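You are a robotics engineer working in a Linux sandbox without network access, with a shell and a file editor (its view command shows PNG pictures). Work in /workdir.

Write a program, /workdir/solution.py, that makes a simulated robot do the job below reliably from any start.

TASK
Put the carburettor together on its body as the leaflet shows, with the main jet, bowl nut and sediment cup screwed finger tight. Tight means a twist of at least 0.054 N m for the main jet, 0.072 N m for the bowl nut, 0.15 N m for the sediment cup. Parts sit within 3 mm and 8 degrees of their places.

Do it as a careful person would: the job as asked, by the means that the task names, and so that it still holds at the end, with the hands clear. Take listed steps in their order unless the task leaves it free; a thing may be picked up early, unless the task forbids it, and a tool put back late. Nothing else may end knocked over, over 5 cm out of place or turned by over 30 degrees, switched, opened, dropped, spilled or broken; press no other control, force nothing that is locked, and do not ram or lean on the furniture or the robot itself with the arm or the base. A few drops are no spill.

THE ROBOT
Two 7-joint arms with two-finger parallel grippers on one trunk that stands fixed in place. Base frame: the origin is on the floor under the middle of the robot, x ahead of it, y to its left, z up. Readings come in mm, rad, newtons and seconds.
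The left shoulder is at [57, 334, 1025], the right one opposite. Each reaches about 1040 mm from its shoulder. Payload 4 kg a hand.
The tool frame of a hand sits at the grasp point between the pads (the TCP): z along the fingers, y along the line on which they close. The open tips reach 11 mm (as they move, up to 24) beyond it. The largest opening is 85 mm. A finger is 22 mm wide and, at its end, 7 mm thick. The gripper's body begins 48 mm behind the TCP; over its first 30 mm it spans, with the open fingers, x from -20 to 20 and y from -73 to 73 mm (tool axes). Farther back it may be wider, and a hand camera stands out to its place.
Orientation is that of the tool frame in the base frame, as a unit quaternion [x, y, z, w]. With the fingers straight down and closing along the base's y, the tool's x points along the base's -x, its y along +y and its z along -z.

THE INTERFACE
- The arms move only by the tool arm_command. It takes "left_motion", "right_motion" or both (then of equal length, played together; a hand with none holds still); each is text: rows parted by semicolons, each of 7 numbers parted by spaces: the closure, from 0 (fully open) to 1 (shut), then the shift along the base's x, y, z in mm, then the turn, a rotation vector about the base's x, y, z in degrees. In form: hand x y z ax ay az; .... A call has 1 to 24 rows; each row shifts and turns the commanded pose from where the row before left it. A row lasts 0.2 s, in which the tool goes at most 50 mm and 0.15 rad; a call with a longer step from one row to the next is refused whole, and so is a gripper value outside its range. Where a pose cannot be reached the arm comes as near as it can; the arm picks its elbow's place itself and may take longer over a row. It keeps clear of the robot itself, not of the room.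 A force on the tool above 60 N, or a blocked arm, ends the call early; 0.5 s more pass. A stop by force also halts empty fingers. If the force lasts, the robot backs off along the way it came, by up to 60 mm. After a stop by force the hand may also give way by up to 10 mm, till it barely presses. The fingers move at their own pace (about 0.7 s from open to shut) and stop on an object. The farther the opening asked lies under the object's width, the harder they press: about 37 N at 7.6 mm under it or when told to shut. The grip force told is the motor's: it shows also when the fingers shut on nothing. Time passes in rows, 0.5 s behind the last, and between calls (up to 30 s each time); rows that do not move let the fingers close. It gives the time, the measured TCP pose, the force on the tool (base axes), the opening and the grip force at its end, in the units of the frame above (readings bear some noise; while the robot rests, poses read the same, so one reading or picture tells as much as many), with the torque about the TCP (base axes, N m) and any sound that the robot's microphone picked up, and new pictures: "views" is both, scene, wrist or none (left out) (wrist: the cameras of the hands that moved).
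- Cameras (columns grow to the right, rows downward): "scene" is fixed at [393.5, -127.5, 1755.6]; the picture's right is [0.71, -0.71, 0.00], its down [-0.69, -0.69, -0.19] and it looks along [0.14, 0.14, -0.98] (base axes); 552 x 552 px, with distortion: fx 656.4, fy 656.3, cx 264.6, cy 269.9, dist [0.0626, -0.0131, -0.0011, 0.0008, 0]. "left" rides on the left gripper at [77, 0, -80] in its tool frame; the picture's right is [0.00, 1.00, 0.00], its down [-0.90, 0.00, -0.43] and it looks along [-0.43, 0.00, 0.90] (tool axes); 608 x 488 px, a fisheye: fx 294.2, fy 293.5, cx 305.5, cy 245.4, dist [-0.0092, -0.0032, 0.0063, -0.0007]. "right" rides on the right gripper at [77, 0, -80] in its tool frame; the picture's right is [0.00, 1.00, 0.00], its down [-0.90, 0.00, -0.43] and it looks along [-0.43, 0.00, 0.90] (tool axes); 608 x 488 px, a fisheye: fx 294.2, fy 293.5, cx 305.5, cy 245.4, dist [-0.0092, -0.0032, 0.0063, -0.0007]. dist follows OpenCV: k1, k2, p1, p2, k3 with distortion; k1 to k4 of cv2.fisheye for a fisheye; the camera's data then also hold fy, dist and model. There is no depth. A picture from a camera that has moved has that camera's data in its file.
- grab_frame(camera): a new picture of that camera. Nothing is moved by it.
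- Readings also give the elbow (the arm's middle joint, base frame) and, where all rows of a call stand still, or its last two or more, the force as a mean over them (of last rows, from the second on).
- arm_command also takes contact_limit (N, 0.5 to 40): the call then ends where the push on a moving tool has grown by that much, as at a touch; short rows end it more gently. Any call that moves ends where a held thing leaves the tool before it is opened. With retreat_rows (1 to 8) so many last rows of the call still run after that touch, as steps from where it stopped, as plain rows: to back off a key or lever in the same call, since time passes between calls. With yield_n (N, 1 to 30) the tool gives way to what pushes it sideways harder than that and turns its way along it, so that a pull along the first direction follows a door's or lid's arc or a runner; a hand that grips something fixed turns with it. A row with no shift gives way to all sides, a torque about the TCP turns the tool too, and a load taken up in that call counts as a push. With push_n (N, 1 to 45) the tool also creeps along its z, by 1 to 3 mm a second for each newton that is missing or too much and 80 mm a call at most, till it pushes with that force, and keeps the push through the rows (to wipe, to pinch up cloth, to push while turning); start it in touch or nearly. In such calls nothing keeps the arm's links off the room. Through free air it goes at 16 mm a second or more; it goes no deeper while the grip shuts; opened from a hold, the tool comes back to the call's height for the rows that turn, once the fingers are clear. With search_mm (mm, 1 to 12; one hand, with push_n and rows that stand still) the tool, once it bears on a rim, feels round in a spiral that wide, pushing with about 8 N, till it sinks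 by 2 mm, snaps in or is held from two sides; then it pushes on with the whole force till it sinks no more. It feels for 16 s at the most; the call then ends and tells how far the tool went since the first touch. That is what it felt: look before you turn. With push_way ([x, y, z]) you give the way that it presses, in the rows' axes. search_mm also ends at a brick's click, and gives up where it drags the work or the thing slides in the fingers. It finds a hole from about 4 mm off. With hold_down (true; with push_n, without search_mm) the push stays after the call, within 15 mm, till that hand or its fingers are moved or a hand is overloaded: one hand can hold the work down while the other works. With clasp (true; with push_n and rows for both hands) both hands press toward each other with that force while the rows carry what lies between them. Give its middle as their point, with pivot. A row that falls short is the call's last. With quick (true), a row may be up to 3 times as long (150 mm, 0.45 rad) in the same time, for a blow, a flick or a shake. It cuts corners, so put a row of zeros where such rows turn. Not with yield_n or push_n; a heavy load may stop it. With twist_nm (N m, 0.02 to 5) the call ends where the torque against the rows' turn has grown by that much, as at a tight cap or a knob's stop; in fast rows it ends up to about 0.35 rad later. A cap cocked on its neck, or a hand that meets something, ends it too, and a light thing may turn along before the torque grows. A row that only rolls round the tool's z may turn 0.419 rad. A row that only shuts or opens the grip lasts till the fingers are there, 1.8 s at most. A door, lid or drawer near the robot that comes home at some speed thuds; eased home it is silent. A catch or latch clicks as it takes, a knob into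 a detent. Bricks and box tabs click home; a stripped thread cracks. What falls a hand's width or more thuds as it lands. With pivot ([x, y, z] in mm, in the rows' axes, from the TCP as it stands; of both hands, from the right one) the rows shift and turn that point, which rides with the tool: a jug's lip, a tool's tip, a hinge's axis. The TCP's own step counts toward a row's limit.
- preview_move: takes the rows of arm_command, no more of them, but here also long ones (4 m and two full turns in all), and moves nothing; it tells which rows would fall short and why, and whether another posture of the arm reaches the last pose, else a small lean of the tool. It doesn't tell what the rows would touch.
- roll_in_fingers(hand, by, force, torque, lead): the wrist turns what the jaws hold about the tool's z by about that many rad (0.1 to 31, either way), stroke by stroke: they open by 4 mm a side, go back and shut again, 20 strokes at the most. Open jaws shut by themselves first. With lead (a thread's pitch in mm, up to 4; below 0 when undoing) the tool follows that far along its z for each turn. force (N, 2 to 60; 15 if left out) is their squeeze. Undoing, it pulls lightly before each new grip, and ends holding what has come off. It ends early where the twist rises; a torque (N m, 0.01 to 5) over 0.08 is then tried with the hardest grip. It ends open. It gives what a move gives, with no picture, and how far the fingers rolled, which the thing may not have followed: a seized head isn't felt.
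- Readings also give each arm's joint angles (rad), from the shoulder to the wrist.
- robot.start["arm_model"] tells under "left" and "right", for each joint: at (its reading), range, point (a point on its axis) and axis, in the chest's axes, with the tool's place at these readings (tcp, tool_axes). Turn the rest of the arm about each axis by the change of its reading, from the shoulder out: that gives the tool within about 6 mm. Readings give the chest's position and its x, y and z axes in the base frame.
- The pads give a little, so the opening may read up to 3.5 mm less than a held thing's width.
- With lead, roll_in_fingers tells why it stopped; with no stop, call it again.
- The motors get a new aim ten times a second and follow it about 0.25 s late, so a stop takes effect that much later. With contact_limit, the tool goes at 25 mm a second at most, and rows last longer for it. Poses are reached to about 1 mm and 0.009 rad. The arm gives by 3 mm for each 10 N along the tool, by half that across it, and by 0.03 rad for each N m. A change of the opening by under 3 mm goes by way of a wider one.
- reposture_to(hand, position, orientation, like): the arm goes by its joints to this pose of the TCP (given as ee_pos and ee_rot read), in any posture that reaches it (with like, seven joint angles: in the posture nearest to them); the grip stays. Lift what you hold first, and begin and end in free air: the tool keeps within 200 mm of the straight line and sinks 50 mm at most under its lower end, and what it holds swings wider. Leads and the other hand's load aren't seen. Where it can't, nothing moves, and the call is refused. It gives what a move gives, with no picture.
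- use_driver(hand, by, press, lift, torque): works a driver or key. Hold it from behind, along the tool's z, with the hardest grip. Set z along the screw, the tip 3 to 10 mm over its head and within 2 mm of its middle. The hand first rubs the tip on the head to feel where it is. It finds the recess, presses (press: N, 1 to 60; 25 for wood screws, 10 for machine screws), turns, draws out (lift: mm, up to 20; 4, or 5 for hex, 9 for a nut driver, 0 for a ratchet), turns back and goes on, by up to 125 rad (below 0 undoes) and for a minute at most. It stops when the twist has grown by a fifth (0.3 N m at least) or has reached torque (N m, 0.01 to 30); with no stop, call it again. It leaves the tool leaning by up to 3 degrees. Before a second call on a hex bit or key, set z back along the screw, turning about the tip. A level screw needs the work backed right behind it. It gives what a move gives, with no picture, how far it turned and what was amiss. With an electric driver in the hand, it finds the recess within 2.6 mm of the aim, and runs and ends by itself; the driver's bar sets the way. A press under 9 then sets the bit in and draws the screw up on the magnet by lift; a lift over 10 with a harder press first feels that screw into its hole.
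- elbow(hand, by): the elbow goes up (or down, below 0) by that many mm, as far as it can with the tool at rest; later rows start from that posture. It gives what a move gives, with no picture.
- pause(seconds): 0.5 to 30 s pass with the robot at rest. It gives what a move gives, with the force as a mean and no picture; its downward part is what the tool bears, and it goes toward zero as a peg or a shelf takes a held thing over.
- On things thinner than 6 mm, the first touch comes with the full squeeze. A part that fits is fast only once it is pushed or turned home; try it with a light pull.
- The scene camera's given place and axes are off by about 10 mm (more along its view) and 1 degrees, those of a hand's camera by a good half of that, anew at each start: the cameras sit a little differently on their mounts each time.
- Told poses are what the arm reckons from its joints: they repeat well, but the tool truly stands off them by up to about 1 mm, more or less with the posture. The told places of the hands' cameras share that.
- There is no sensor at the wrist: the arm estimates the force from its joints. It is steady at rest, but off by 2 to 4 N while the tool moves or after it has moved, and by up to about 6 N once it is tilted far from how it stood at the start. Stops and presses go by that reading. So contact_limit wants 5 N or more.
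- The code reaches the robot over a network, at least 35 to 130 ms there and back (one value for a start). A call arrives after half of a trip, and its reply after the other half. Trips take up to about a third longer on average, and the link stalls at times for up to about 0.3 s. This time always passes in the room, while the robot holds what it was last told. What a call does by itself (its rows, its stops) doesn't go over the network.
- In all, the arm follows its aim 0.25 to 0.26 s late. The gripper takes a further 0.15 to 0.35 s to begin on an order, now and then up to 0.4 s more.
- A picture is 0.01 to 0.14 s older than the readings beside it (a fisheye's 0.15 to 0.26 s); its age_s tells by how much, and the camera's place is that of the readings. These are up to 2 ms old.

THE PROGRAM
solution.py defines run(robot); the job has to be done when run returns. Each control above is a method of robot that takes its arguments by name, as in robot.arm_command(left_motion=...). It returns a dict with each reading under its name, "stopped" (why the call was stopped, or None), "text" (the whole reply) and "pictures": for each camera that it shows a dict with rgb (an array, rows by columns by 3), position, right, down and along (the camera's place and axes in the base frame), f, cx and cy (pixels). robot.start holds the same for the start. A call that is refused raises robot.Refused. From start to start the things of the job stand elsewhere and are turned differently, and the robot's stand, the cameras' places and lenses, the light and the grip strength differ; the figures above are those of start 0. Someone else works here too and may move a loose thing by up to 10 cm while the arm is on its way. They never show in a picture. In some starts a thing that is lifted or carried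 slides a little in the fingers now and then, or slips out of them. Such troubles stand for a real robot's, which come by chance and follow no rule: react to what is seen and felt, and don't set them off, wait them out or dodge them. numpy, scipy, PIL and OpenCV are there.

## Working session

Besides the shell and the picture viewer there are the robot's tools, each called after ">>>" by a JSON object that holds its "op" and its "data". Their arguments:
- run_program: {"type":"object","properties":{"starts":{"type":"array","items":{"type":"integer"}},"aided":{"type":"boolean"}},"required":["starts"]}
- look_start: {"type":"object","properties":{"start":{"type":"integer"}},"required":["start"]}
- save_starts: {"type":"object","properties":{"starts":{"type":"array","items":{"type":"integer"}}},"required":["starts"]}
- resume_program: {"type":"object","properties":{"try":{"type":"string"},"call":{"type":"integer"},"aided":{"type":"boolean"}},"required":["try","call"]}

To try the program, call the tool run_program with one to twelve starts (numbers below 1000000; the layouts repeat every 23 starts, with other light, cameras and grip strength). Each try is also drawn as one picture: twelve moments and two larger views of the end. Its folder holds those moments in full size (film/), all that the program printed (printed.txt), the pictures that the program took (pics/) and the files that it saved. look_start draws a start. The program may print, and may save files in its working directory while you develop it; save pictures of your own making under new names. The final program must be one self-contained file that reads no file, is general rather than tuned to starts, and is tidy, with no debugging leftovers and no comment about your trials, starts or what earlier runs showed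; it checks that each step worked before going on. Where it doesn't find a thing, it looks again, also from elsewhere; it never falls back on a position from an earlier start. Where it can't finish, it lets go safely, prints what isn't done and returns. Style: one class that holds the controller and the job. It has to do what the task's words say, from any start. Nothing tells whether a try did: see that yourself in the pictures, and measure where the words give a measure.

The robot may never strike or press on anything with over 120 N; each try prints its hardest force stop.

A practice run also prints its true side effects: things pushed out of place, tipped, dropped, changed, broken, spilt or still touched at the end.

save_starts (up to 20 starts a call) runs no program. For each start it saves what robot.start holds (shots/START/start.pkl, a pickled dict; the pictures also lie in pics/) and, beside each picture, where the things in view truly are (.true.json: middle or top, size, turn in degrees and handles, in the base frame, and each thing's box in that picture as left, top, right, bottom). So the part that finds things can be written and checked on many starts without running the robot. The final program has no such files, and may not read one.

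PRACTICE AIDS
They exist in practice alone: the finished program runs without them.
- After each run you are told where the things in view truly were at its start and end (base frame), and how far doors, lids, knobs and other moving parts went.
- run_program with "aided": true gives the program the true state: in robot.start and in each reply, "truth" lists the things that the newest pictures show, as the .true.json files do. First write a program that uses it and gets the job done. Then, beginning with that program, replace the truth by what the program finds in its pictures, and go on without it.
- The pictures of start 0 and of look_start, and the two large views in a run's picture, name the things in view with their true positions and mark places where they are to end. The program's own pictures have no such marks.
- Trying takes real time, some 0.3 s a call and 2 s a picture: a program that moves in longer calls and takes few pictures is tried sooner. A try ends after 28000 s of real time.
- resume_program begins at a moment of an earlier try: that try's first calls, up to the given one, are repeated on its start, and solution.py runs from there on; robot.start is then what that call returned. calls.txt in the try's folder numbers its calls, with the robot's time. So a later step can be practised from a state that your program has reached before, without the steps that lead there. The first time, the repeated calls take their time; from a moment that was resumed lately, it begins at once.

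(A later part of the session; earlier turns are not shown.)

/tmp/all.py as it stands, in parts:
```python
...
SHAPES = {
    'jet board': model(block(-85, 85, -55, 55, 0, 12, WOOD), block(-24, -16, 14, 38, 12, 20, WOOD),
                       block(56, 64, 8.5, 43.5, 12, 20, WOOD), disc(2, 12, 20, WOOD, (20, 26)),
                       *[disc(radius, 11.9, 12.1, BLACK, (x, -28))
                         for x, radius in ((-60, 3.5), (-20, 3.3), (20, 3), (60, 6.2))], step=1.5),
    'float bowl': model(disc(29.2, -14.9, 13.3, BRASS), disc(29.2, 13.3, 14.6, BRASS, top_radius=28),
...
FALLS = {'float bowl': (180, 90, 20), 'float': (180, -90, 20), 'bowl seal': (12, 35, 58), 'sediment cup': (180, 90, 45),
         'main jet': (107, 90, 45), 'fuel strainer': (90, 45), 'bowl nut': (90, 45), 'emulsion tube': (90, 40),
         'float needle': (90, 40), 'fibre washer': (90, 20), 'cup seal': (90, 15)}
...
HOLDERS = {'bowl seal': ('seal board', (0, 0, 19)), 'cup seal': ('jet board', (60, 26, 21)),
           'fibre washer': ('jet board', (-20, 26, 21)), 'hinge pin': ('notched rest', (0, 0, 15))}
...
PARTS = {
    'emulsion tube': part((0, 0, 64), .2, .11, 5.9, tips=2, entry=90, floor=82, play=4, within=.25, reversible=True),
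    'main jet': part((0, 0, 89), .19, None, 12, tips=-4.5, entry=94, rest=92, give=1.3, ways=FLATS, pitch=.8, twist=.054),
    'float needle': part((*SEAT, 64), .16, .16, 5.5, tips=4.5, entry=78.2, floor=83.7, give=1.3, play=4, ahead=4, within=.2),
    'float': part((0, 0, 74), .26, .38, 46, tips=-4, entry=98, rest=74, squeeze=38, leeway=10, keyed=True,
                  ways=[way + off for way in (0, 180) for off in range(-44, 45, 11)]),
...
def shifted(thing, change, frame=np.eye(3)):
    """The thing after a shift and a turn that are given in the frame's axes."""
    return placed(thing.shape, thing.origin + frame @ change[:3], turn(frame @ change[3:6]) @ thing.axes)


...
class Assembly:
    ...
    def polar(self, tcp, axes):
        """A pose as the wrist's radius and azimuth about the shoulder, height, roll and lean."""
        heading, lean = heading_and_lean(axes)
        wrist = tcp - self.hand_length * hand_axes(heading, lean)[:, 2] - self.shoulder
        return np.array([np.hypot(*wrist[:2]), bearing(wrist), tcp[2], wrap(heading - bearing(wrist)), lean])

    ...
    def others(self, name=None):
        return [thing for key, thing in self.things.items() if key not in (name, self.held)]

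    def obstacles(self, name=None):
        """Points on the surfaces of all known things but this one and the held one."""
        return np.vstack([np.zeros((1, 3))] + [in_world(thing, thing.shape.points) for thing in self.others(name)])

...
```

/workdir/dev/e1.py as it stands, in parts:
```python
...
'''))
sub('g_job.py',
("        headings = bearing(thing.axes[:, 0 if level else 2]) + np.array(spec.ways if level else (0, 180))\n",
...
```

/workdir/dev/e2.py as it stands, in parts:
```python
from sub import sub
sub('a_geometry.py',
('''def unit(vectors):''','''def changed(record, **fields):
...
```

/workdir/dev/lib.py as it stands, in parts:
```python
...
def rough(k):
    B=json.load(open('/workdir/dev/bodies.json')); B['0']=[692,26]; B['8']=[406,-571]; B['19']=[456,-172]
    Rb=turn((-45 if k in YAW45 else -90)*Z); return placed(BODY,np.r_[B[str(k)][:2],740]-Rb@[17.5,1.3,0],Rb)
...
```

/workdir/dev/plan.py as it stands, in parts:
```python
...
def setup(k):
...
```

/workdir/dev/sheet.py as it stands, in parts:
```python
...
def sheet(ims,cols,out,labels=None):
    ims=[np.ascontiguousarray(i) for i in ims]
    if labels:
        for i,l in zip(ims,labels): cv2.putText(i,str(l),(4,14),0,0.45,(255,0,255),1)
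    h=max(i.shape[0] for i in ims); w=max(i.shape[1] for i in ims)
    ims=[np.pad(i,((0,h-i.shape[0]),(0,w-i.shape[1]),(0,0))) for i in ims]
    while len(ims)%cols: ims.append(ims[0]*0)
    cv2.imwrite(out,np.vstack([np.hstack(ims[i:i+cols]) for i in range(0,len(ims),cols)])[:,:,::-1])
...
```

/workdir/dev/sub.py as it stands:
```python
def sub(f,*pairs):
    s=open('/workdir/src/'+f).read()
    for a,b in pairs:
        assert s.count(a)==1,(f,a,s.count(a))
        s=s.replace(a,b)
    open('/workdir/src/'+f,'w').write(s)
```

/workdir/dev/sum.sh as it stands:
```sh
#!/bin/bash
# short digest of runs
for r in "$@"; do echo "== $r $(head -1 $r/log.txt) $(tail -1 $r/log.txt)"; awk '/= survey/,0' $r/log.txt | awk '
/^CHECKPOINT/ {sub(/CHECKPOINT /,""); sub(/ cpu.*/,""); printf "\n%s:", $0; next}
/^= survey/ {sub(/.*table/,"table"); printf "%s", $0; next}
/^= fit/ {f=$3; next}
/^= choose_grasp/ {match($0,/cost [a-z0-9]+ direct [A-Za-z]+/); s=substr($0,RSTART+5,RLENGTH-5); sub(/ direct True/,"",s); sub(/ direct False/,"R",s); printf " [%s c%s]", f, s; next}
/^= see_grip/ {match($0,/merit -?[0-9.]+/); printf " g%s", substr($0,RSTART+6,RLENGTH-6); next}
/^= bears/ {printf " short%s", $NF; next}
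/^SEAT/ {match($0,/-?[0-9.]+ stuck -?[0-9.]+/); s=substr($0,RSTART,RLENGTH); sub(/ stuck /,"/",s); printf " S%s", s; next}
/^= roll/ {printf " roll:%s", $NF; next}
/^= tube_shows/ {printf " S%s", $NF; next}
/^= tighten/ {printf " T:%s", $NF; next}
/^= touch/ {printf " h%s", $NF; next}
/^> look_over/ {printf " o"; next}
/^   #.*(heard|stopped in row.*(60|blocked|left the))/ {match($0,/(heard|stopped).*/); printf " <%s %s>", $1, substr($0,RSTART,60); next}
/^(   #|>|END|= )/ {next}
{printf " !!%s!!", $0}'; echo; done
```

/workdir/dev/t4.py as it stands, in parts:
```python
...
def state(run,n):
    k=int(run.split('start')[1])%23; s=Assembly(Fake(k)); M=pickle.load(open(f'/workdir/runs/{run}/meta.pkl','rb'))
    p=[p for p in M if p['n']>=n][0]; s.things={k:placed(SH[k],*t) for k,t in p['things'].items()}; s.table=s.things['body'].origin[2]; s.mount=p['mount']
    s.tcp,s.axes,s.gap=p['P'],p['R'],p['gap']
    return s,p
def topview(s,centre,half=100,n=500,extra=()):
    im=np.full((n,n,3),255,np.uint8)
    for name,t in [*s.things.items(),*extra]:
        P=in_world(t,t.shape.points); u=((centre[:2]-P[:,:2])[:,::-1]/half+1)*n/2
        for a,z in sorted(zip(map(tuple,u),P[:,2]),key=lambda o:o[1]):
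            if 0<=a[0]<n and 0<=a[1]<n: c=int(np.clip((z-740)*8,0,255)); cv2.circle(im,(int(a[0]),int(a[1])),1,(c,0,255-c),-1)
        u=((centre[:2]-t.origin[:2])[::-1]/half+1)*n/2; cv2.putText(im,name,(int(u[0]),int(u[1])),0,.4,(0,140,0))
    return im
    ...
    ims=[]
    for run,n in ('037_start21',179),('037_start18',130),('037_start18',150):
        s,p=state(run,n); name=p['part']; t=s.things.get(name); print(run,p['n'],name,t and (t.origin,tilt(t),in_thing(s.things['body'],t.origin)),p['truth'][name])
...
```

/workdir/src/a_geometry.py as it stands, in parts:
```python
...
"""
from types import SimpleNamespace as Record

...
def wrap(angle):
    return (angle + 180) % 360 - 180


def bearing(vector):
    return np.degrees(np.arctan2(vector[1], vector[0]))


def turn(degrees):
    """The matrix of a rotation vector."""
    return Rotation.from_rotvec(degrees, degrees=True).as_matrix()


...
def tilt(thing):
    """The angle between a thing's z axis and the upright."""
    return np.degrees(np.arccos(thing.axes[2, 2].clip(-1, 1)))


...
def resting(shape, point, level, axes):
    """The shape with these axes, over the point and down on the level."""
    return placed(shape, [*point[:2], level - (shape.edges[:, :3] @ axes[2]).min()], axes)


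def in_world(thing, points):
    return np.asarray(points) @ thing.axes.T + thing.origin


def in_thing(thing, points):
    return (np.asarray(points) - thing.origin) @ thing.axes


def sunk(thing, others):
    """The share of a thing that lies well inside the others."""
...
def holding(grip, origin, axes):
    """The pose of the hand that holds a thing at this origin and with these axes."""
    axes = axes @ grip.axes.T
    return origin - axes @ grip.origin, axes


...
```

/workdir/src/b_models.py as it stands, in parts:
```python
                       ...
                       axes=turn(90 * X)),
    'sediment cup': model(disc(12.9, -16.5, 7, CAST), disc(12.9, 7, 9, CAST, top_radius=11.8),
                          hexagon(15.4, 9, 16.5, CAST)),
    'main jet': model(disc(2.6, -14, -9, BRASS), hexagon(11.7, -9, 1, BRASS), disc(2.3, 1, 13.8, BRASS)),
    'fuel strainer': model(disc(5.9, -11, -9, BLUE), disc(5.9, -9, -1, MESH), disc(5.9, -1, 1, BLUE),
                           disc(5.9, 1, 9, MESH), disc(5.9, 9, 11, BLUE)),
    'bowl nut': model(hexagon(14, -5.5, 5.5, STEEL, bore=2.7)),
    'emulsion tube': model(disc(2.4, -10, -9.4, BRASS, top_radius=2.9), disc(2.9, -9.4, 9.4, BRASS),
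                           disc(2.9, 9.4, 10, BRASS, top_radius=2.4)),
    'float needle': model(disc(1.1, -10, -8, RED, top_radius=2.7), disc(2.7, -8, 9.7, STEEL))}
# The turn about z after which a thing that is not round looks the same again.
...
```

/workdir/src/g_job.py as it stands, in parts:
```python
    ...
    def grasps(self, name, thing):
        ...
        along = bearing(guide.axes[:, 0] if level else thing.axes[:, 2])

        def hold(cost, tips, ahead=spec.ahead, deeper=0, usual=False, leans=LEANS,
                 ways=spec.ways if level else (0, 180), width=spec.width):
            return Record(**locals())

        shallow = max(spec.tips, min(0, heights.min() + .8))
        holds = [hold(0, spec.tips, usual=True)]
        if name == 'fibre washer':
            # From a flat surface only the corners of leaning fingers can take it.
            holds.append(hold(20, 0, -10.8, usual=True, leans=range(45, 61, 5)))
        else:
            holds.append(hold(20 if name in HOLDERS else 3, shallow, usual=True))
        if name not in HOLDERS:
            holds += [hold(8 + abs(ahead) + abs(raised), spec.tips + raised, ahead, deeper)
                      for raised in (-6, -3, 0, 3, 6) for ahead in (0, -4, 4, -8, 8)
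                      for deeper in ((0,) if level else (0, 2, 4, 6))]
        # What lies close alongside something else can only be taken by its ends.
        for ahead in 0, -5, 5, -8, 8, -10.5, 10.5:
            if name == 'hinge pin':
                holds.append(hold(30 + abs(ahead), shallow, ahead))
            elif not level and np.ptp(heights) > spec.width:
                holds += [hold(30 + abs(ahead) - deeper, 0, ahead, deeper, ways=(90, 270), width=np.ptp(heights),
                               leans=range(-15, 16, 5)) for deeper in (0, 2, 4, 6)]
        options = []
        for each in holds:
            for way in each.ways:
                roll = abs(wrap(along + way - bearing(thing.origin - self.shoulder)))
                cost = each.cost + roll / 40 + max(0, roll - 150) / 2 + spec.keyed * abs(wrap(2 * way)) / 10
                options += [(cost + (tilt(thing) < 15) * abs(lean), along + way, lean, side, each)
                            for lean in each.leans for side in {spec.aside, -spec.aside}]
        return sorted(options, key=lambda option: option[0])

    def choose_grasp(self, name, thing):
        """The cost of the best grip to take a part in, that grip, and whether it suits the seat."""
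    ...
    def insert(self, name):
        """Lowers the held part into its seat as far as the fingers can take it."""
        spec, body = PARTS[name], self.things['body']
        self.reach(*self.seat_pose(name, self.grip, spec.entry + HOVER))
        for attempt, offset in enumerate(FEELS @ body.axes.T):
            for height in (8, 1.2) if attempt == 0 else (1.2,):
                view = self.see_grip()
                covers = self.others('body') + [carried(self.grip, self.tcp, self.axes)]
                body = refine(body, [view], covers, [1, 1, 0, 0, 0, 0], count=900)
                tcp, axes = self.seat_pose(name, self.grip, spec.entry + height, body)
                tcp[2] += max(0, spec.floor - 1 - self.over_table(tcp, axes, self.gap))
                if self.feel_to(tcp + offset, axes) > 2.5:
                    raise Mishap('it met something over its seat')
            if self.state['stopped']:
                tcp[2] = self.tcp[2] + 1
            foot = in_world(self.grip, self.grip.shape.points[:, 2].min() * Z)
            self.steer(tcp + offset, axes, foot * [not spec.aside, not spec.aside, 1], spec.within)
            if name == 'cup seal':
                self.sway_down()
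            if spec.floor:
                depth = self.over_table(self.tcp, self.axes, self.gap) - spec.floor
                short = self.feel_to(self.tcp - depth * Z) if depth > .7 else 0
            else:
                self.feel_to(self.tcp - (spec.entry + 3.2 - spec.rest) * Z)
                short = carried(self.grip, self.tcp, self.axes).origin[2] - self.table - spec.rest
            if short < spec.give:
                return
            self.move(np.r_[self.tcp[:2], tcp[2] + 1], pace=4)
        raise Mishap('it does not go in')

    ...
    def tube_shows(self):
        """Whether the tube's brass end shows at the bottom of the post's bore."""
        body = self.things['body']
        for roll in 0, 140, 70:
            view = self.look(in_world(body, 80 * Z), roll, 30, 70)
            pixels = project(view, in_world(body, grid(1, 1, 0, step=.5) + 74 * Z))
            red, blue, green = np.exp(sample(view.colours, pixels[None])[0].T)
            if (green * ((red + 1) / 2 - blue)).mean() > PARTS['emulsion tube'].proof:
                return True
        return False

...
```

```bash
cd /workdir/dev && sed -i "s/B\['19'\]=\[456,-172\]/B['19']=[505.5,-172.2]/" lib.py && cat > e.py <<'EOF'
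from sub import sub
sub('g_job.py',
("""            for way in each.ways:
                roll = abs(wrap(along + way - bearing(thing.origin - self.shoulder)))
                cost = each.cost + roll / 40 + max(0, roll - 150) / 2 + spec.keyed * abs(wrap(2 * way)) / 10
                options += [(cost + (tilt(thing) < 15) * abs(lean), along + way, lean, side, each)
""","""            for way, skew in product(each.ways, (0,) if level and each.usual else (0, -10, 10)):
                roll = abs(wrap(along + way + skew - bearing(thing.origin - self.shoulder)))
                cost = each.cost + 2 * abs(skew) + roll / 40 + max(0, roll - 150) / 2 + spec.keyed * abs(wrap(2 * way)) / 10
                options += [(cost + (tilt(thing) < 15) * abs(lean), along + way + skew, lean, side, each)
"""),
("(0,) if level and each.usual else (0, -10, 10)","(0,) if level and name != 'hinge pin' else (0, -10, 10)"),
("leans=range(-15, 16, 5)","leans=range(-15, 31, 5)"))
sub('a_geometry.py',("from types import","from itertools import product\nfrom types import"))
EOF
python3 e.py; cat > t1.py <<'EOF'
from t4 import *
for run,n in ('037_start21',179),('037_start18',130):
    s,p=state(run,n); name=p['part']; t=s.things[name]; t0=time.time(); c,g,d=s.choose_grasp(name,t)
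    print(c,d,g and (g.origin,g.width,s.polar(*holding(g,t.origin,t.axes))),time.time()-t0)
# parts rolled against things, and anywhere
rng=np.random.default_rng(int(sys.argv[1])); ims=[]
for trial in range(60):
    k=rng.integers(23); s=setup(k); n=rng.choice(['emulsion tube','float needle','hinge pin','main jet','fuel strainer','bowl nut','sediment cup','fibre washer','cup seal'])
    for m in list(PARTS)[:list(PARTS).index(n)+1]: s.things.pop(m,None)
    b=s.things['body']; obs=s.obstacles(n); low=KDTree(obs[obs[:,2]<760])
    while 1:
        p=in_world(b,[rng.uniform(-250,250),rng.uniform(-180,80),0]); fall=0 if n in HOLDERS else FALLS[n][n=='sediment cup']
        t=resting(SHAPES[n],p,740,turn(rng.uniform(0,360)*Z)@turn(fall*Y)); d=low.query(in_world(t,t.shape.points))[0].min()
        if 1<d<(6 if trial%2 else 200) and sunk(t,s.others(n))==0: break
    s.things[n]=t; t0=time.time(); ends=[t]+[shifted(t,np.r_[0,0,0,180*X],t.axes)]*int(PARTS[n].reversible and tilt(t)>15); (c,g,dd),t=min(((s.choose_grasp(n,e),e) for e in ends),key=lambda o:o[0][0])
    if g is None or time.time()-t0>15: print(k,n,'d %.0f'%d,'c %.0f'%c,'%.0fs'%(time.time()-t0),in_thing(b,t.origin).round(),'r %.0f'%np.linalg.norm((t.origin-s.shoulder)[:2]))
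    if g is None: ims.append(topview(s,t.origin,70,300))
if ims: sheet(ims[:8],4,'/workdir/v/f%s.png'%sys.argv[1])
EOF
(python3 t1.py 0 >/tmp/p0 & python3 t1.py 1 > /tmp/p1; wait); cat /tmp/p0; tail -n +3 /tmp/p1
```

```text
303.04437726941285 False (array([ 8.  ,  0.  , 22.03]), np.float64(19.7), array([297.28,   0.37, 765.49,  -1.65,  -5.  ])) 3.256584405899048
344.58330717877385 False (array([-10.5 ,   0.  ,  22.01]), np.float64(20.0), array([ 520.9 ,   -0.05,  765.26, -170.81,    0.  ])) 2.77870512008667
4 fibre washer d 4 c inf 0s [ 115. -134.    1.] r 358
0 float needle d 6 c inf 5s [-29.  62.   3.] r 774
6 fibre washer d 5 c inf 0s [51. 70.  1.] r 435
22 fibre washer d 2 c inf 0s [-14.  57.   1.] r 736
2 fuel strainer d 18 c 121 19s [-89.  27.   6.] r 730
7 fuel strainer d 3 c 42 16s [ -86. -134.    6.] r 228
20 fuel strainer d 3 c 130 17s [ -52. -127.    6.] r 250
11 hinge pin d 3 c inf 1s [-113.   64.    1.] r 408
1 bowl nut d 3 c inf 7s [-114.  -33.    7.] r 635
17 hinge pin d 2 c inf 0s [-182.   14.    1.] r 662
22 bowl nut d 8 c 143 25s [220. -37.   7.] r 757
10 main jet d 3 c 196 32s [78. 63.  6.] r 772
17 emulsion tube d 3 c 223 18s [113. -34.   3.] r 701
13 main jet d 5 c 322 39s [ 250. -112.    6.] r 716
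11 fibre washer d 8 c inf 0s [-224.   35.    1.] r 392
6 fibre washer d 5 c inf 0s [90. 60.  1.] r 415
4 sediment cup d 1 c 218 29s [-17.  69.  13.] r 442
17 fuel strainer d 5 c 68 19s [ -36. -141.    6.] r 541
```

>>> {"op": "run_program", "data": {"starts": [44,41,29,45,28,40,42,32], "aided": true}}

```text
start 44: the program ran to its end; ended at 1421 s after 678 calls; force stops 0; side effects: none; picture: runs/039_start44/film.png
truly, at the start (base frame, mm): emulsion tube middle [294.0, -342.0, 750.0], turned 100.0 degrees; float needle middle [336.0, -327.0, 743.0], turned -1.0 degrees; float middle [531.0, -211.0, 748.0], turned -91.0 degrees; hinge pin middle [315.0, -418.0, 755.0], turned -123.0 degrees; bowl seal middle [437.0, -631.0, 759.0], turned -108.0 degrees; float bowl middle [533.0, -741.0, 755.0], turned 116.0 degrees; fibre washer middle [430.0, -258.0, 761.0], turned -91.0 degrees; fuel strainer middle [522.0, -516.0, 751.0], turned -112.0 degrees; cup seal middle [428.0, -338.0, 761.0], turned -91.0 degrees; main jet middle [322.0, -261.0, 754.0], turned -133.0 degrees; bowl nut middle [319.0, -571.0, 745.0], turned -29.0 degrees; sediment cup middle [320.0, -777.0, 756.0], turned -145.0 degrees; carburettor leaflet middle [644.0, -470.0, 873.0], turned -90.0 degrees; notched rest middle [315.0, -418.0, 747.0], turned -123.0 degrees; door lever middle [666.0, 211.0, 1021.0], turned to -0.0 degrees (shut 0.0, open 40.0); seal board middle [437.0, -631.0, 749.0], turned -108.0 degrees
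truly, at the end (base frame, mm): emulsion tube middle [455.0, -455.0, 804.0], turned 10.0 degrees; float needle middle [439.0, -455.0, 804.0], turned 104.0 degrees; float middle [455.0, -456.0, 814.0], turned -91.0 degrees; hinge pin middle [435.0, -455.0, 819.0], turned -91.0 degrees; bowl seal middle [455.0, -455.0, 801.0], turned -21.0 degrees; float bowl middle [454.0, -455.0, 817.0], turned 153.0 degrees; fibre washer middle [455.0, -455.0, 833.0], turned -93.0 degrees; fuel strainer middle [454.0, -523.0, 811.0], turned 59.0 degrees; cup seal middle [455.0, -523.0, 801.0], turned -93.0 degrees; main jet middle [455.0, -455.0, 829.0], turned -151.0 degrees; bowl nut middle [455.0, -455.0, 840.0], turned -148.0 degrees; sediment cup middle [455.0, -523.0, 819.0], turned -111.0 degrees; carburettor leaflet middle [644.0, -470.0, 873.0], turned -90.0 degrees; seal board middle [437.0, -631.0, 749.0], turned -108.0 degrees; notched rest middle [315.0, -418.0, 747.0], turned -123.0 degrees; jet board middle [403.0, -277.0, 750.0], turned -91.0 degrees
truly, parts that move: door lever turns from 0 (shut) to 40 (open) degrees: -0 at the start, -0 to -0 on the way, -0 at the end

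start 41: the program ran to its end; ended at 1421 s after 700 calls; force stops 0; side effects: none; picture: runs/039_start41/film.png
truly, at the start (base frame, mm): emulsion tube middle [425.0, -86.0, 750.0], turned 176.0 degrees; float needle middle [362.0, -418.0, 750.0], turned -148.0 degrees; float middle [370.0, -473.0, 748.0], turned 20.0 degrees; hinge pin middle [385.0, -357.0, 755.0], turned -82.0 degrees; bowl seal middle [386.0, -604.0, 759.0], turned -59.0 degrees; float bowl middle [530.0, -653.0, 755.0], turned -161.0 degrees; fibre washer middle [490.0, -183.0, 761.0], turned -86.0 degrees; fuel strainer middle [364.0, -168.0, 751.0], turned 28.0 degrees; cup seal middle [496.0, -263.0, 761.0], turned -86.0 degrees; main jet middle [476.0, -74.0, 754.0], turned 4.0 degrees; bowl nut middle [336.0, -264.0, 745.0], turned -138.0 degrees; sediment cup middle [556.0, -745.0, 756.0], turned 43.0 degrees; jet board middle [465.0, -205.0, 750.0], turned -86.0 degrees; seal board middle [386.0, -604.0, 749.0], turned -59.0 degrees; carburettor leaflet middle [690.0, -409.0, 873.0], turned -90.0 degrees; notched rest middle [385.0, -357.0, 747.0], turned -82.0 degrees
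truly, at the end (base frame, mm): float needle middle [490.0, -405.0, 804.0], turned -146.0 degrees; float middle [505.0, -405.0, 814.0], turned -90.0 degrees; hinge pin middle [485.0, -405.0, 819.0], turned -91.0 degrees; bowl seal middle [506.0, -405.0, 801.0], turned -1.0 degrees; float bowl middle [505.0, -404.0, 817.0], turned 146.0 degrees; fibre washer middle [505.0, -404.0, 833.0], turned -94.0 degrees; fuel strainer middle [505.0, -473.0, 811.0], turned -5.0 degrees; cup seal middle [505.0, -473.0, 801.0], turned -87.0 degrees; main jet middle [505.0, -405.0, 829.0], turned -32.0 degrees; bowl nut middle [505.0, -405.0, 840.0], turned 75.0 degrees; sediment cup middle [505.0, -473.0, 819.0], turned 64.0 degrees; carburettor leaflet middle [690.0, -409.0, 873.0], turned -90.0 degrees; notched rest middle [385.0, -357.0, 747.0], turned -82.0 degrees; seal board middle [386.0, -604.0, 749.0], turned -59.0 degrees; jet board middle [465.0, -205.0, 750.0], turned -86.0 degrees
truly, parts that move: door lever turns from 0 (shut) to 40 (open) degrees: -0 at the start, -0 to -0 on the way, -0 at the end

start 29: the program ran to its end; ended at 1744 s after 730 calls; force stops 0; side effects: none; picture: runs/039_start29/film.png
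truly, at the start (base frame, mm): float needle middle [323.0, -28.0, 750.0], turned 111.0 degrees; float middle [539.0, 125.0, 748.0], turned -71.0 degrees; hinge pin middle [272.0, -43.0, 755.0], turned -97.0 degrees; bowl seal middle [310.0, -364.0, 759.0], turned -76.0 degrees; float bowl middle [310.0, -504.0, 755.0], turned -171.0 degrees; fibre washer middle [401.0, 99.0, 761.0], turned -98.0 degrees; fuel strainer middle [239.0, 59.0, 751.0], turned 120.0 degrees; cup seal middle [390.0, 20.0, 761.0], turned -98.0 degrees; main jet middle [312.0, -243.0, 754.0], turned -101.0 degrees; bowl nut middle [254.0, -136.0, 745.0], turned 159.0 degrees; sediment cup middle [308.0, -154.0, 756.0], turned -167.0 degrees; carburettor leaflet middle [585.0, -203.0, 873.0], turned -87.0 degrees; jet board middle [372.0, 83.0, 750.0], turned -98.0 degrees; seal board middle [310.0, -364.0, 749.0], turned -76.0 degrees; notched rest middle [271.0, -43.0, 747.0], turned -97.0 degrees
truly, at the end (base frame, mm): float middle [405.0, -154.0, 814.0], turned -90.0 degrees; hinge pin middle [385.0, -155.0, 819.0], turned -90.0 degrees; bowl seal middle [405.0, -155.0, 801.0], turned 10.0 degrees; float bowl middle [406.0, -155.0, 817.0], turned -133.0 degrees; fibre washer middle [406.0, -155.0, 833.0], turned -93.0 degrees; fuel strainer middle [405.0, -223.0, 811.0], turned 52.0 degrees; cup seal middle [405.0, -223.0, 801.0], turned -111.0 degrees; main jet middle [405.0, -155.0, 829.0], turned -90.0 degrees; bowl nut middle [405.0, -155.0, 840.0], turned -29.0 degrees; sediment cup middle [405.0, -223.0, 819.0], turned 130.0 degrees; carburettor leaflet middle [585.0, -203.0, 873.0], turned -87.0 degrees; seal board middle [310.0, -364.0, 749.0], turned -76.0 degrees;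 notched rest middle [271.0, -43.0, 747.0], turned -97.0 degrees; jet board middle [372.0, 83.0, 750.0], turned -98.0 degrees; door lever middle [616.0, 511.0, 1021.0], turned to -0.0 degrees (shut 0.0, open 40.0)
truly, parts that move: door lever turns from 0 (shut) to 40 (open) degrees: -0 at the start, -0 to -0 on the way, -0 at the end

start 45: the program ran to its end; ended at 1343 s after 643 calls; force stops 0; side effects: none; picture: runs/039_start45/film.png
truly, at the start (base frame, mm): emulsion tube middle [395.0, 71.0, 750.0], turned 154.0 degrees; float needle middle [600.0, 18.0, 750.0], turned -93.0 degrees; float middle [804.0, -160.0, 748.0], turned -25.0 degrees; hinge pin middle [561.0, -47.0, 755.0], turned -45.0 degrees; bowl seal middle [658.0, -195.0, 759.0], turned -43.0 degrees; float bowl middle [849.0, -334.0, 755.0], turned -62.0 degrees; fibre washer middle [515.0, 114.0, 761.0], turned -45.0 degrees; fuel strainer middle [567.0, -99.0, 751.0], turned 68.0 degrees; cup seal middle [572.0, 57.0, 761.0], turned -45.0 degrees; main jet middle [528.0, -115.0, 754.0], turned 135.0 degrees; bowl nut middle [507.0, 280.0, 745.0], turned 175.0 degrees; sediment cup middle [781.0, -229.0, 756.0], turned 138.0 degrees; jet board middle [511.0, 82.0, 750.0], turned -45.0 degrees; carburettor leaflet middle [737.0, 168.0, 873.0], turned -43.0 degrees; notched rest middle [560.0, -47.0, 747.0], turned -45.0 degrees; seal board middle [658.0, -195.0, 749.0], turned -43.0 degrees
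truly, at the end (base frame, mm): emulsion tube middle [679.0, -35.0, 804.0], turned 150.0 degrees; float needle middle [668.0, -47.0, 804.0], turned -79.0 degrees; float middle [679.0, -36.0, 814.0], turned -46.0 degrees; bowl seal middle [679.0, -35.0, 801.0], turned 40.0 degrees; float bowl middle [679.0, -35.0, 817.0], turned -111.0 degrees; fibre washer middle [679.0, -36.0, 833.0], turned -51.0 degrees; fuel strainer middle [727.0, -83.0, 811.0], turned 93.0 degrees; cup seal middle [727.0, -83.0, 801.0], turned -33.0 degrees; main jet middle [679.0, -35.0, 829.0], turned 134.0 degrees; bowl nut middle [679.0, -35.0, 840.0], turned 53.0 degrees; sediment cup middle [727.0, -83.0, 819.0], turned 158.0 degrees; seal board middle [657.0, -195.0, 749.0], turned -43.0 degrees; notched rest middle [560.0, -47.0, 747.0], turned -45.0 degrees; carburettor leaflet middle [737.0, 168.0, 873.0], turned -43.0 degrees; jet board middle [511.0, 82.0, 750.0], turned -45.0 degrees

start 28: the program ran to its end; ended at 1408 s after 676 calls; force stops 0; side effects: none; picture: runs/039_start28/film.png
truly, at the start (base frame, mm): emulsion tube middle [611.0, -93.0, 750.0], turned 70.0 degrees; float needle middle [414.0, 111.0, 750.0], turned -71.0 degrees; float middle [460.0, 229.0, 748.0], turned 60.0 degrees; hinge pin middle [626.0, -135.0, 755.0], turned -57.0 degrees; bowl seal middle [739.0, -271.0, 759.0], turned -70.0 degrees; float bowl middle [858.0, -344.0, 755.0], turned -154.0 degrees; fibre washer middle [505.0, 80.0, 761.0], turned -39.0 degrees; fuel strainer middle [658.0, -234.0, 751.0], turned -107.0 degrees; cup seal middle [568.0, 30.0, 761.0], turned -39.0 degrees; main jet middle [596.0, 214.0, 754.0], turned 57.0 degrees; bowl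 nut middle [726.0, -151.0, 745.0], turned 21.0 degrees; sediment cup middle [908.0, -228.0, 756.0], turned 20.0 degrees; notched rest middle [625.0, -136.0, 747.0], turned -57.0 degrees; jet board middle [505.0, 47.0, 750.0], turned -39.0 degrees; door lever middle [357.0, 585.0, 1021.0], turned to -0.0 degrees (shut 0.0, open 40.0); seal board middle [739.0, -271.0, 749.0], turned -70.0 degrees
truly, at the end (base frame, mm): float middle [678.0, -35.0, 814.0], turned -44.0 degrees; bowl seal middle [679.0, -35.0, 801.0], turned 49.0 degrees; float bowl middle [678.0, -35.0, 817.0], turned 162.0 degrees; fibre washer middle [679.0, -36.0, 833.0], turned -49.0 degrees; fuel strainer middle [727.0, -83.0, 811.0], turned -73.0 degrees; cup seal middle [727.0, -83.0, 801.0], turned -27.0 degrees; main jet middle [679.0, -35.0, 829.0], turned -165.0 degrees; bowl nut middle [679.0, -35.0, 840.0], turned -25.0 degrees; sediment cup middle [727.0, -83.0, 819.0], turned -49.0 degrees; carburettor leaflet middle [821.0, 61.0, 873.0], turned -49.0 degrees; notched rest middle [625.0, -136.0, 747.0], turned -57.0 degrees; seal board middle [739.0, -271.0, 749.0], turned -70.0 degrees; door lever middle [357.0, 585.0, 1021.0], turned to -0.0 degrees (shut 0.0, open 40.0); jet board middle [505.0, 47.0, 750.0], turned -39.0 degrees
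truly, parts that move: door lever turns from 0 (shut) to 40 (open) degrees: -0 at the start, -0 to -0 on the way, -0 at the end

start 40: the program ran to its end; ended at 1395 s after 479 calls; force stops 0; side effects: none; picture: runs/039_start40/film.png
truly, at the start (base frame, mm): emulsion tube middle [555.0, 162.0, 750.0], turned -175.0 degrees; float needle middle [582.0, -10.0, 750.0], turned -146.0 degrees; float middle [645.0, -108.0, 748.0], turned -132.0 degrees; hinge pin middle [573.0, -78.0, 755.0], turned -60.0 degrees; bowl seal middle [678.0, -214.0, 759.0], turned -70.0 degrees; float bowl middle [772.0, -120.0, 755.0], turned 23.0 degrees; fibre washer middle [503.0, 100.0, 761.0], turned -45.0 degrees; fuel strainer middle [619.0, 12.0, 746.0], turned -135.0 degrees; cup seal middle [559.0, 43.0, 761.0], turned -45.0 degrees; main jet middle [420.0, -1.0, 754.0], turned 24.0 degrees; bowl nut middle [499.0, -48.0, 745.0], turned 52.0 degrees; sediment cup middle [966.0, -146.0, 756.0], turned 45.0 degrees; notched rest middle [573.0, -79.0, 747.0], turned -60.0 degrees; jet board middle [499.0, 67.0, 750.0], turned -45.0 degrees; seal board middle [678.0, -214.0, 749.0], turned -70.0 degrees
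truly, at the end (base frame, mm): float middle [678.0, -36.0, 814.0], turned -45.0 degrees; bowl seal middle [672.0, -24.0, 812.0], turned 67.0 degrees; float bowl middle [772.0, -120.0, 755.0], turned 23.0 degrees; fibre washer middle [503.0, 100.0, 761.0], turned -45.0 degrees; fuel strainer middle [619.0, 12.0, 746.0], turned -135.0 degrees; cup seal middle [559.0, 43.0, 761.0], turned -45.0 degrees; main jet middle [679.0, -35.0, 829.0], turned 15.0 degrees; bowl nut middle [499.0, -48.0, 745.0], turned 52.0 degrees; sediment cup middle [966.0, -146.0, 756.0], turned 45.0 degrees; seal board middle [678.0, -214.0, 749.0], turned -70.0 degrees

start 42: the program ran to its end; ended at 1264 s after 589 calls; force stops 0; side effects: none; picture: runs/039_start42/film.png
truly, at the start (base frame, mm): emulsion tube middle [484.0, 151.0, 750.0], turned -166.0 degrees; float needle middle [573.0, -5.0, 750.0], turned 30.0 degrees; float middle [363.0, -197.0, 748.0], turned -80.0 degrees; hinge pin middle [351.0, -114.0, 755.0], turned -68.0 degrees; bowl seal middle [393.0, -374.0, 759.0], turned -86.0 degrees; float bowl middle [510.0, -353.0, 755.0], turned 19.0 degrees; fibre washer middle [461.0, 64.0, 761.0], turned -91.0 degrees; fuel strainer middle [546.0, -62.0, 751.0], turned 108.0 degrees; cup seal middle [460.0, -16.0, 761.0], turned -91.0 degrees; main jet middle [385.0, 210.0, 754.0], turned 121.0 degrees; bowl nut middle [426.0, -122.0, 745.0], turned 95.0 degrees; sediment cup middle [418.0, -483.0, 756.0], turned -15.0 degrees; notched rest middle [351.0, -115.0, 747.0], turned -68.0 degrees; carburettor leaflet middle [695.0, -171.0, 873.0], turned -91.0 degrees; jet board middle [434.0, 44.0, 750.0], turned -91.0 degrees; seal board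 middle [393.0, -374.0, 749.0], turned -86.0 degrees
truly, at the end (base frame, mm): float middle [505.0, -156.0, 814.0], turned -92.0 degrees; hinge pin middle [485.0, -155.0, 819.0], turned -90.0 degrees; bowl seal middle [505.0, -155.0, 801.0], turned -7.0 degrees; float bowl middle [505.0, -155.0, 817.0], turned 22.0 degrees; fibre washer middle [505.0, -154.0, 833.0], turned -94.0 degrees; fuel strainer middle [505.0, -223.0, 811.0], turned 68.0 degrees; cup seal middle [505.0, -223.0, 801.0], turned -109.0 degrees; main jet middle [505.0, -155.0, 829.0], turned 89.0 degrees; bowl nut middle [505.0, -155.0, 840.0], turned 173.0 degrees; sediment cup middle [505.0, -223.0, 819.0], turned -2.0 degrees; carburettor leaflet middle [695.0, -171.0, 873.0], turned -91.0 degrees; seal board middle [393.0, -374.0, 749.0], turned -86.0 degrees; notched rest middle [351.0, -115.0, 747.0], turned -68.0 degrees; jet board middle [434.0, 44.0, 750.0], turned -91.0 degrees

start 32: the program ran to its end; ended at 1360 s after 657 calls; force stops 0; side effects: none; picture: runs/039_start32/film.png
truly, at the start (base frame, mm): float needle middle [530.0, -324.0, 743.0], turned 6.0 degrees; float middle [415.0, -415.0, 748.0], turned -88.0 degrees; hinge pin middle [372.0, -285.0, 755.0], turned -108.0 degrees; bowl seal middle [541.0, -639.0, 759.0], turned -84.0 degrees; float bowl middle [570.0, -778.0, 755.0], turned -69.0 degrees; fibre washer middle [514.0, -157.0, 761.0], turned -84.0 degrees; fuel strainer middle [341.0, -407.0, 751.0], turned 60.0 degrees; cup seal middle [522.0, -236.0, 761.0], turned -84.0 degrees; main jet middle [422.0, -303.0, 754.0], turned -50.0 degrees; bowl nut middle [398.0, -488.0, 745.0], turned 153.0 degrees; sediment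 cup middle [426.0, -576.0, 756.0], turned -155.0 degrees; seal board middle [541.0, -639.0, 749.0], turned -84.0 degrees; carburettor leaflet middle [677.0, -341.0, 873.0], turned -90.0 degrees; jet board middle [490.0, -179.0, 750.0], turned -84.0 degrees; notched rest middle [372.0, -285.0, 747.0], turned -108.0 degrees; door lever middle [716.0, 261.0, 1021.0], turned to -0.0 degrees (shut 0.0, open 40.0)
truly, at the end (base frame, mm): float middle [505.0, -406.0, 814.0], turned -90.0 degrees; hinge pin middle [485.0, -405.0, 819.0], turned -89.0 degrees; bowl seal middle [505.0, -405.0, 801.0], turned 13.0 degrees; float bowl middle [505.0, -405.0, 817.0], turned -34.0 degrees; fibre washer middle [506.0, -405.0, 833.0], turned -96.0 degrees; fuel strainer middle [505.0, -473.0, 811.0], turned 80.0 degrees; cup seal middle [505.0, -473.0, 801.0], turned -108.0 degrees; main jet middle [505.0, -405.0, 829.0], turned -30.0 degrees; bowl nut middle [505.0, -405.0, 840.0], turned -26.0 degrees; sediment cup middle [505.0, -473.0, 819.0], turned -139.0 degrees; carburettor leaflet middle [677.0, -341.0, 873.0], turned -90.0 degrees; seal board middle [541.0, -639.0, 749.0], turned -84.0 degrees; notched rest middle [372.0, -285.0, 747.0], turned -108.0 degrees; jet board middle [490.0, -179.0, 750.0], turned -84.0 degrees
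truly, parts that move: door lever turns from 0 (shut) to 40 (open) degrees: -0 at the start, -0 to -0 on the way, -0 at the end
```

```bash
cd /workdir && ls runs | tail -15 && dev/sum.sh runs/039_* 2>&1 | head -150; tail -5 /tmp/mem.txt
```

```text
037_start2
037_start20
037_start21
037_start22
037_start4
037_start6
038_start6
039_start28
039_start29
039_start32
039_start40
039_start41
039_start42
039_start44
039_start45
== runs/039_start28 BEGIN 06:12:20 END cpu 199 real 2180
table 740.36 missing []
emulsion tube 55: [0.41 c0] g0.24 g0.21 g0.18 STrue
main jet 102: [0.33 c60R] g0.21 [0.34 c1] g0.28 g0.23 g0.21 roll:True T:True h0.10
float needle 172: [0.39 c0] g0.31 g0.37 g0.10 S0.23/0.19
float 210: [0.56 c2] g0.53 g0.51 g0.50 S0.51/0.51
hinge pin 249: [0.23 c0] g0.31 g0.20 g0.18 short5.0 g0.25 S0.24/0.26
bowl seal 292: [0.63 c17] g0.59 g0.58 g0.58 S0.55/0.56
float bowl 366: [0.48 c55R] g0.45 [0.42 c0] g0.37 g0.32 g0.32 S0.41/0.41
fibre washer 428: [0.56 c1] g0.48 g0.37 g0.35 S0.54/0.54
bowl nut 464: [0.42 c2] g0.30 g0.41 g0.30 roll:True T:True h-0.30
fuel strainer 525: [0.37 c0] g0.30 g0.33 g0.31 S0.36/0.36
cup seal 566: [0.60 c0] g0.57 g0.52 g0.44 S0.44/0.40
sediment cup 607: [0.49 c65R] g0.37 [0.41 c0] g0.29 g0.23 g0.19 roll:True T:True h0.05 !!The carburettor is together.!!
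== runs/039_start29 BEGIN 06:11:46 END cpu 499 real 2722
table 740.46 missing []
emulsion tube 57: [0.23 c21] !!emulsion tube: it has been moved!! [0.24 c41] !!emulsion tube: it has been moved!! [0.26 c52] !!emulsion tube: it has been moved!! o o o o o o o o o o o o o o [-0.02 c57R] g0.12 [0.38 c1] g0.25 g0.26 g0.28 STrue
main jet 225: [0.33 c1] g0.28 g0.19 g0.19 short0.5 roll:True T:True h0.20
float needle 274: [0.38 c0] g0.38 g0.32 g0.17 S0.27/0.29
float 313: [0.37 c1] g0.40 g0.51 g0.51 S0.40/0.41
hinge pin 350: [0.31 c1] g0.45 g0.31 g0.33 short-0.0 S0.21/0.26
bowl seal 389: [0.61 c17] g0.60 g0.52 g0.54 S0.58/0.57
float bowl 461: [0.44 c0] g0.37 g0.35 g0.33 short0.7 S0.42/0.45
fibre washer 497: [0.56 c2] g0.51 g0.36 g0.37 short-0.1 S0.58/0.59
bowl nut 535: [0.39 c3] g0.47 g0.44 g0.33 short0.3 roll:True T:True h-0.10
fuel strainer 594: [0.36 c0] g0.35 g0.28 g0.25 short0.2 S0.36/0.38
cup seal 631: [0.63 c1] g0.60 g0.53 g0.46 S0.46/0.48
sediment cup 672: [0.38 c0] g0.26 g0.21 g0.18 roll:True T:True h0.20 !!The carburettor is together.!!
== runs/039_start32 BEGIN 06:11:46 END cpu 230 real 2269
table 739.96 missing []
emulsion tube 57: [0.23 c64R] [0.23 c131R] g0.10 [0.37 c0] g0.24 g0.20 g0.14 STrue
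main jet 116: [0.32 c1] g0.22 g0.19 g0.19 short0.5 roll:True T:True h0.20
float needle 165: [0.33 c62R] g0.30 [0.33 c0] g0.36 g0.18 g0.17 S0.25/0.22
float 227: [0.58 c9] g0.55 g0.56 g0.55 S0.52/0.52
hinge pin 264: [0.27 c1] g0.38 g0.34 g0.37 short0.2 S0.23/0.21
bowl seal 305: [0.65 c17] g0.55 g0.45 g0.45 <#348 stopped in row 2 (right hand): the held thing left the tool;> S0.57/0.57
float bowl 367: [0.45 c0] g0.34 g0.33 g0.29 short0.8 S0.44/0.42
fibre washer 405: [0.55 c1] g0.46 g0.41 g0.36 S0.56/0.57
bowl nut 445: [0.43 c1] g0.51 g0.42 g0.35 short0.0 roll:True T:True h-0.40
fuel strainer 507: [0.38 c0] g0.31 g0.34 g0.33 short0.3 S0.37/0.38
cup seal 546: [0.63 c0] g0.59 g0.53 g0.48 S0.48/0.49
sediment cup 598: [0.40 c0] g0.24 g0.19 g0.17 roll:True T:True h0.00 !!The carburettor is together.!!
== runs/039_start40 BEGIN 06:11:46 END cpu 1031 real 2680
table 740.46 missing []
emulsion tube 55: [0.35 c0] g0.28 g0.21 g0.18 STrue
main jet 91: [0.32 c0] g0.20 g0.14 g0.19 roll:True T:True h0.20
float needle 140: [0.33 c0] g0.36 g0.28 g0.13 S0.26/0.21
float 177: [0.54 c74R] g0.45 [0.55 c2] g0.50 g0.55 g0.53 S0.51/0.51
hinge pin 237: [0.18 c0] g0.30 g0.32 g0.31 S0.22/0.22
bowl seal 277: [0.64 c17] g0.59 g0.54 g0.54 S0.09/0.13 S0.10/0.15 !!bowl seal: it is not in its seat!! S0.07/0.13 S0.08/0.14 o o o o o o o o o o o o o o o o o o o o o o o o o o o o !!bowl seal: it is not to be found!! !!Not put in: bowl seal, float bowl, fibre washer, bowl nut, fuel strainer, cup seal, sediment cup!!
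== runs/039_start41 BEGIN 06:12:24 END cpu 215 real 2253
table 739.96 missing []
emulsion tube 57: [0.34 c0] g0.29 g0.14 g0.17 STrue
main jet 91: [0.27 c0] g0.26 g0.16 g0.18 roll:True T:True h0.50
float needle 136: [0.36 c0] !!float needle: it slipped out of the fingers!! [0.29 c62R] g0.15 [0.29 c62R] g0.22 [0.31 c0] g0.39 g0.34 g0.11 S0.36/0.34
float 249: [0.52 c3] g0.47 g0.47 g0.46 S0.53/0.53
hinge pin 289: [0.22 c0] g0.26 g0.37 g0.27 short2.2 S0.23/0.21
bowl seal 329: [0.66 c16] g0.58 g0.60 g0.58 S0.54/0.51
float bowl 392: [0.45 c0] g0.35 !!float bowl: it has slid in the fingers!! [0.44 c0] g0.37 g0.31 g0.32 short0.7 S0.45/0.39
fibre washer 460: [0.56 c1] g0.47 g0.39 g0.34 short1.2 S0.53/0.54
bowl nut 500: [0.45 c0] g0.50 g0.43 g0.33 short0.6 roll:True T:True h0.10
fuel strainer 562: [0.38 c0] g0.29 g0.25 g0.24 S0.39/0.39
cup seal 599: [0.61 c0] g0.61 g0.51 g0.40 S0.48/0.45
sediment cup 641: [0.33 c0] g0.16 g0.17 g0.15 short0.1 roll:True T:True h0.40 !!The carburettor is together.!!
== runs/039_start42 BEGIN 06:11:46 END cpu 201 real 2120
table 740.36 missing []
emulsion tube 55: [0.35 c0] g0.15 g0.20 g0.20 STrue
main jet 90: [0.31 c1] g0.25 g0.17 g0.22 short0.0 roll:True T:True h0.60
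float needle 141: [0.35 c3] g0.18 g0.32 g0.18 S0.26/0.23
float 178: [0.45 c0] g0.53 g0.49 g0.50 S0.49/0.50
hinge pin 216: [0.23 c0] g0.28 g0.23 g0.25 short5.5 g0.30 short0.2 S0.17/0.22
bowl seal 260: [0.63 c17] g0.55 g0.44 g0.44 S0.57/0.54
float bowl 321: [0.38 c0] g0.28 g0.28 g0.27 short0.8 S0.44/0.43
fibre washer 358: [0.57 c1] g0.48 g0.38 g0.34 S0.53/0.54
bowl nut 397: [0.44 c2] g0.31 g0.38 g0.34 roll:True T:True h-0.10
fuel strainer 459: [0.38 c0] g0.29 g0.24 g0.24 S0.40/0.41
cup seal 498: [0.61 c0] g0.59 g0.51 g0.49 S0.46/0.46
sediment cup 541: [0.34 c0] g0.22 g0.20 g0.18 short0.3 roll:True T:True h0.20 !!The carburettor is together.!!
== runs/039_start44 BEGIN 06:12:26 END cpu 207 real 2198
table 739.26 missing []
emulsion tube 57: [0.39 c46R] g0.19 [0.35 c0] g0.21 g0.15 g0.17 STrue
main jet 114: [0.33 c0] g0.20 g0.19 g0.18 short-0.1 roll:True T:True h0.40
float needle 166: [0.35 c303R] [0.35 c61R] g0.21 [0.43 c0] g0.33 g0.31 g0.11 S0.26/0.20
float 251: [0.43 c0] g0.53 g0.51 g0.52 S0.51/0.51
hinge pin 287: [0.26 c2] g0.43 g0.41 g0.42 S0.21/0.21
bowl seal 323: [0.63 c17] g0.58 g0.41 g0.42 S0.54/0.52
float bowl 387: [0.40 c0] g0.34 g0.30 g0.32 short0.8 S0.45/0.44
fibre washer 422: [0.55 c1] g0.42 g0.38 g0.36 S0.54/0.54
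bowl nut 461: [0.40 c0] g0.31 g0.40 g0.34 short0.0 roll:True T:True h-0.10
fuel strainer 524: [0.42 c7] g0.34 g0.26 g0.29 short0.1 S0.41/0.41
cup seal 564: [0.59 c0] g0.57 g0.52 g0.48 S0.45/0.45
sediment cup 606: [0.37 c0] g0.28 g0.21 g0.22 short0.3 roll:True T:True h-0.00 !!The carburettor is together.!!
== runs/039_start45 BEGIN 06:12:21 END cpu 183 real 2132
table 739.76 missing []
emulsion tube 55: [0.41 c0] g0.21 g0.18 g0.20 STrue
main jet 88: [0.32 c1] g0.24 g0.18 g0.20 roll:True T:True h0.30
float needle 133: [0.34 c0] g0.32 g0.28 g0.21 S0.25/0.16
float 171: [0.58 c13] g0.57 g0.56 g0.57 S0.51/0.52
hinge pin 210: [0.27 c0] g0.45 g0.41 g0.39 S0.25/0.23
bowl seal 246: [0.65 c17] g0.55 g0.45 g0.45 S0.54/0.53
float bowl 304: [0.50 c55R] g0.45 [0.42 c0] g0.38 g0.32 g0.32 S0.45/0.45
fibre washer 364: [0.55 c1] g0.45 g0.39 g0.34 S0.52/0.53
bowl nut 405: [0.48 c51R] g0.25 [0.43 c1] g0.46 g0.40 g0.33 short-0.0 roll:True T:True h-0.30
fuel strainer 500: [0.36 c0] g0.33 g0.28 g0.28 S0.35/0.38
cup seal 540: [0.61 c0] g0.59 g0.51 g0.45 S0.44/0.43
sediment cup 582: [0.34 c2] g0.29 g0.19 g0.20 roll:True T:True h-0.10 !!The carburettor is together.!!
06:56:26 572 0.51
06:56:56 494 0.31
06:57:26 363 0.18
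06:57:56 367 0.11
06:58:26 365 0.07
```

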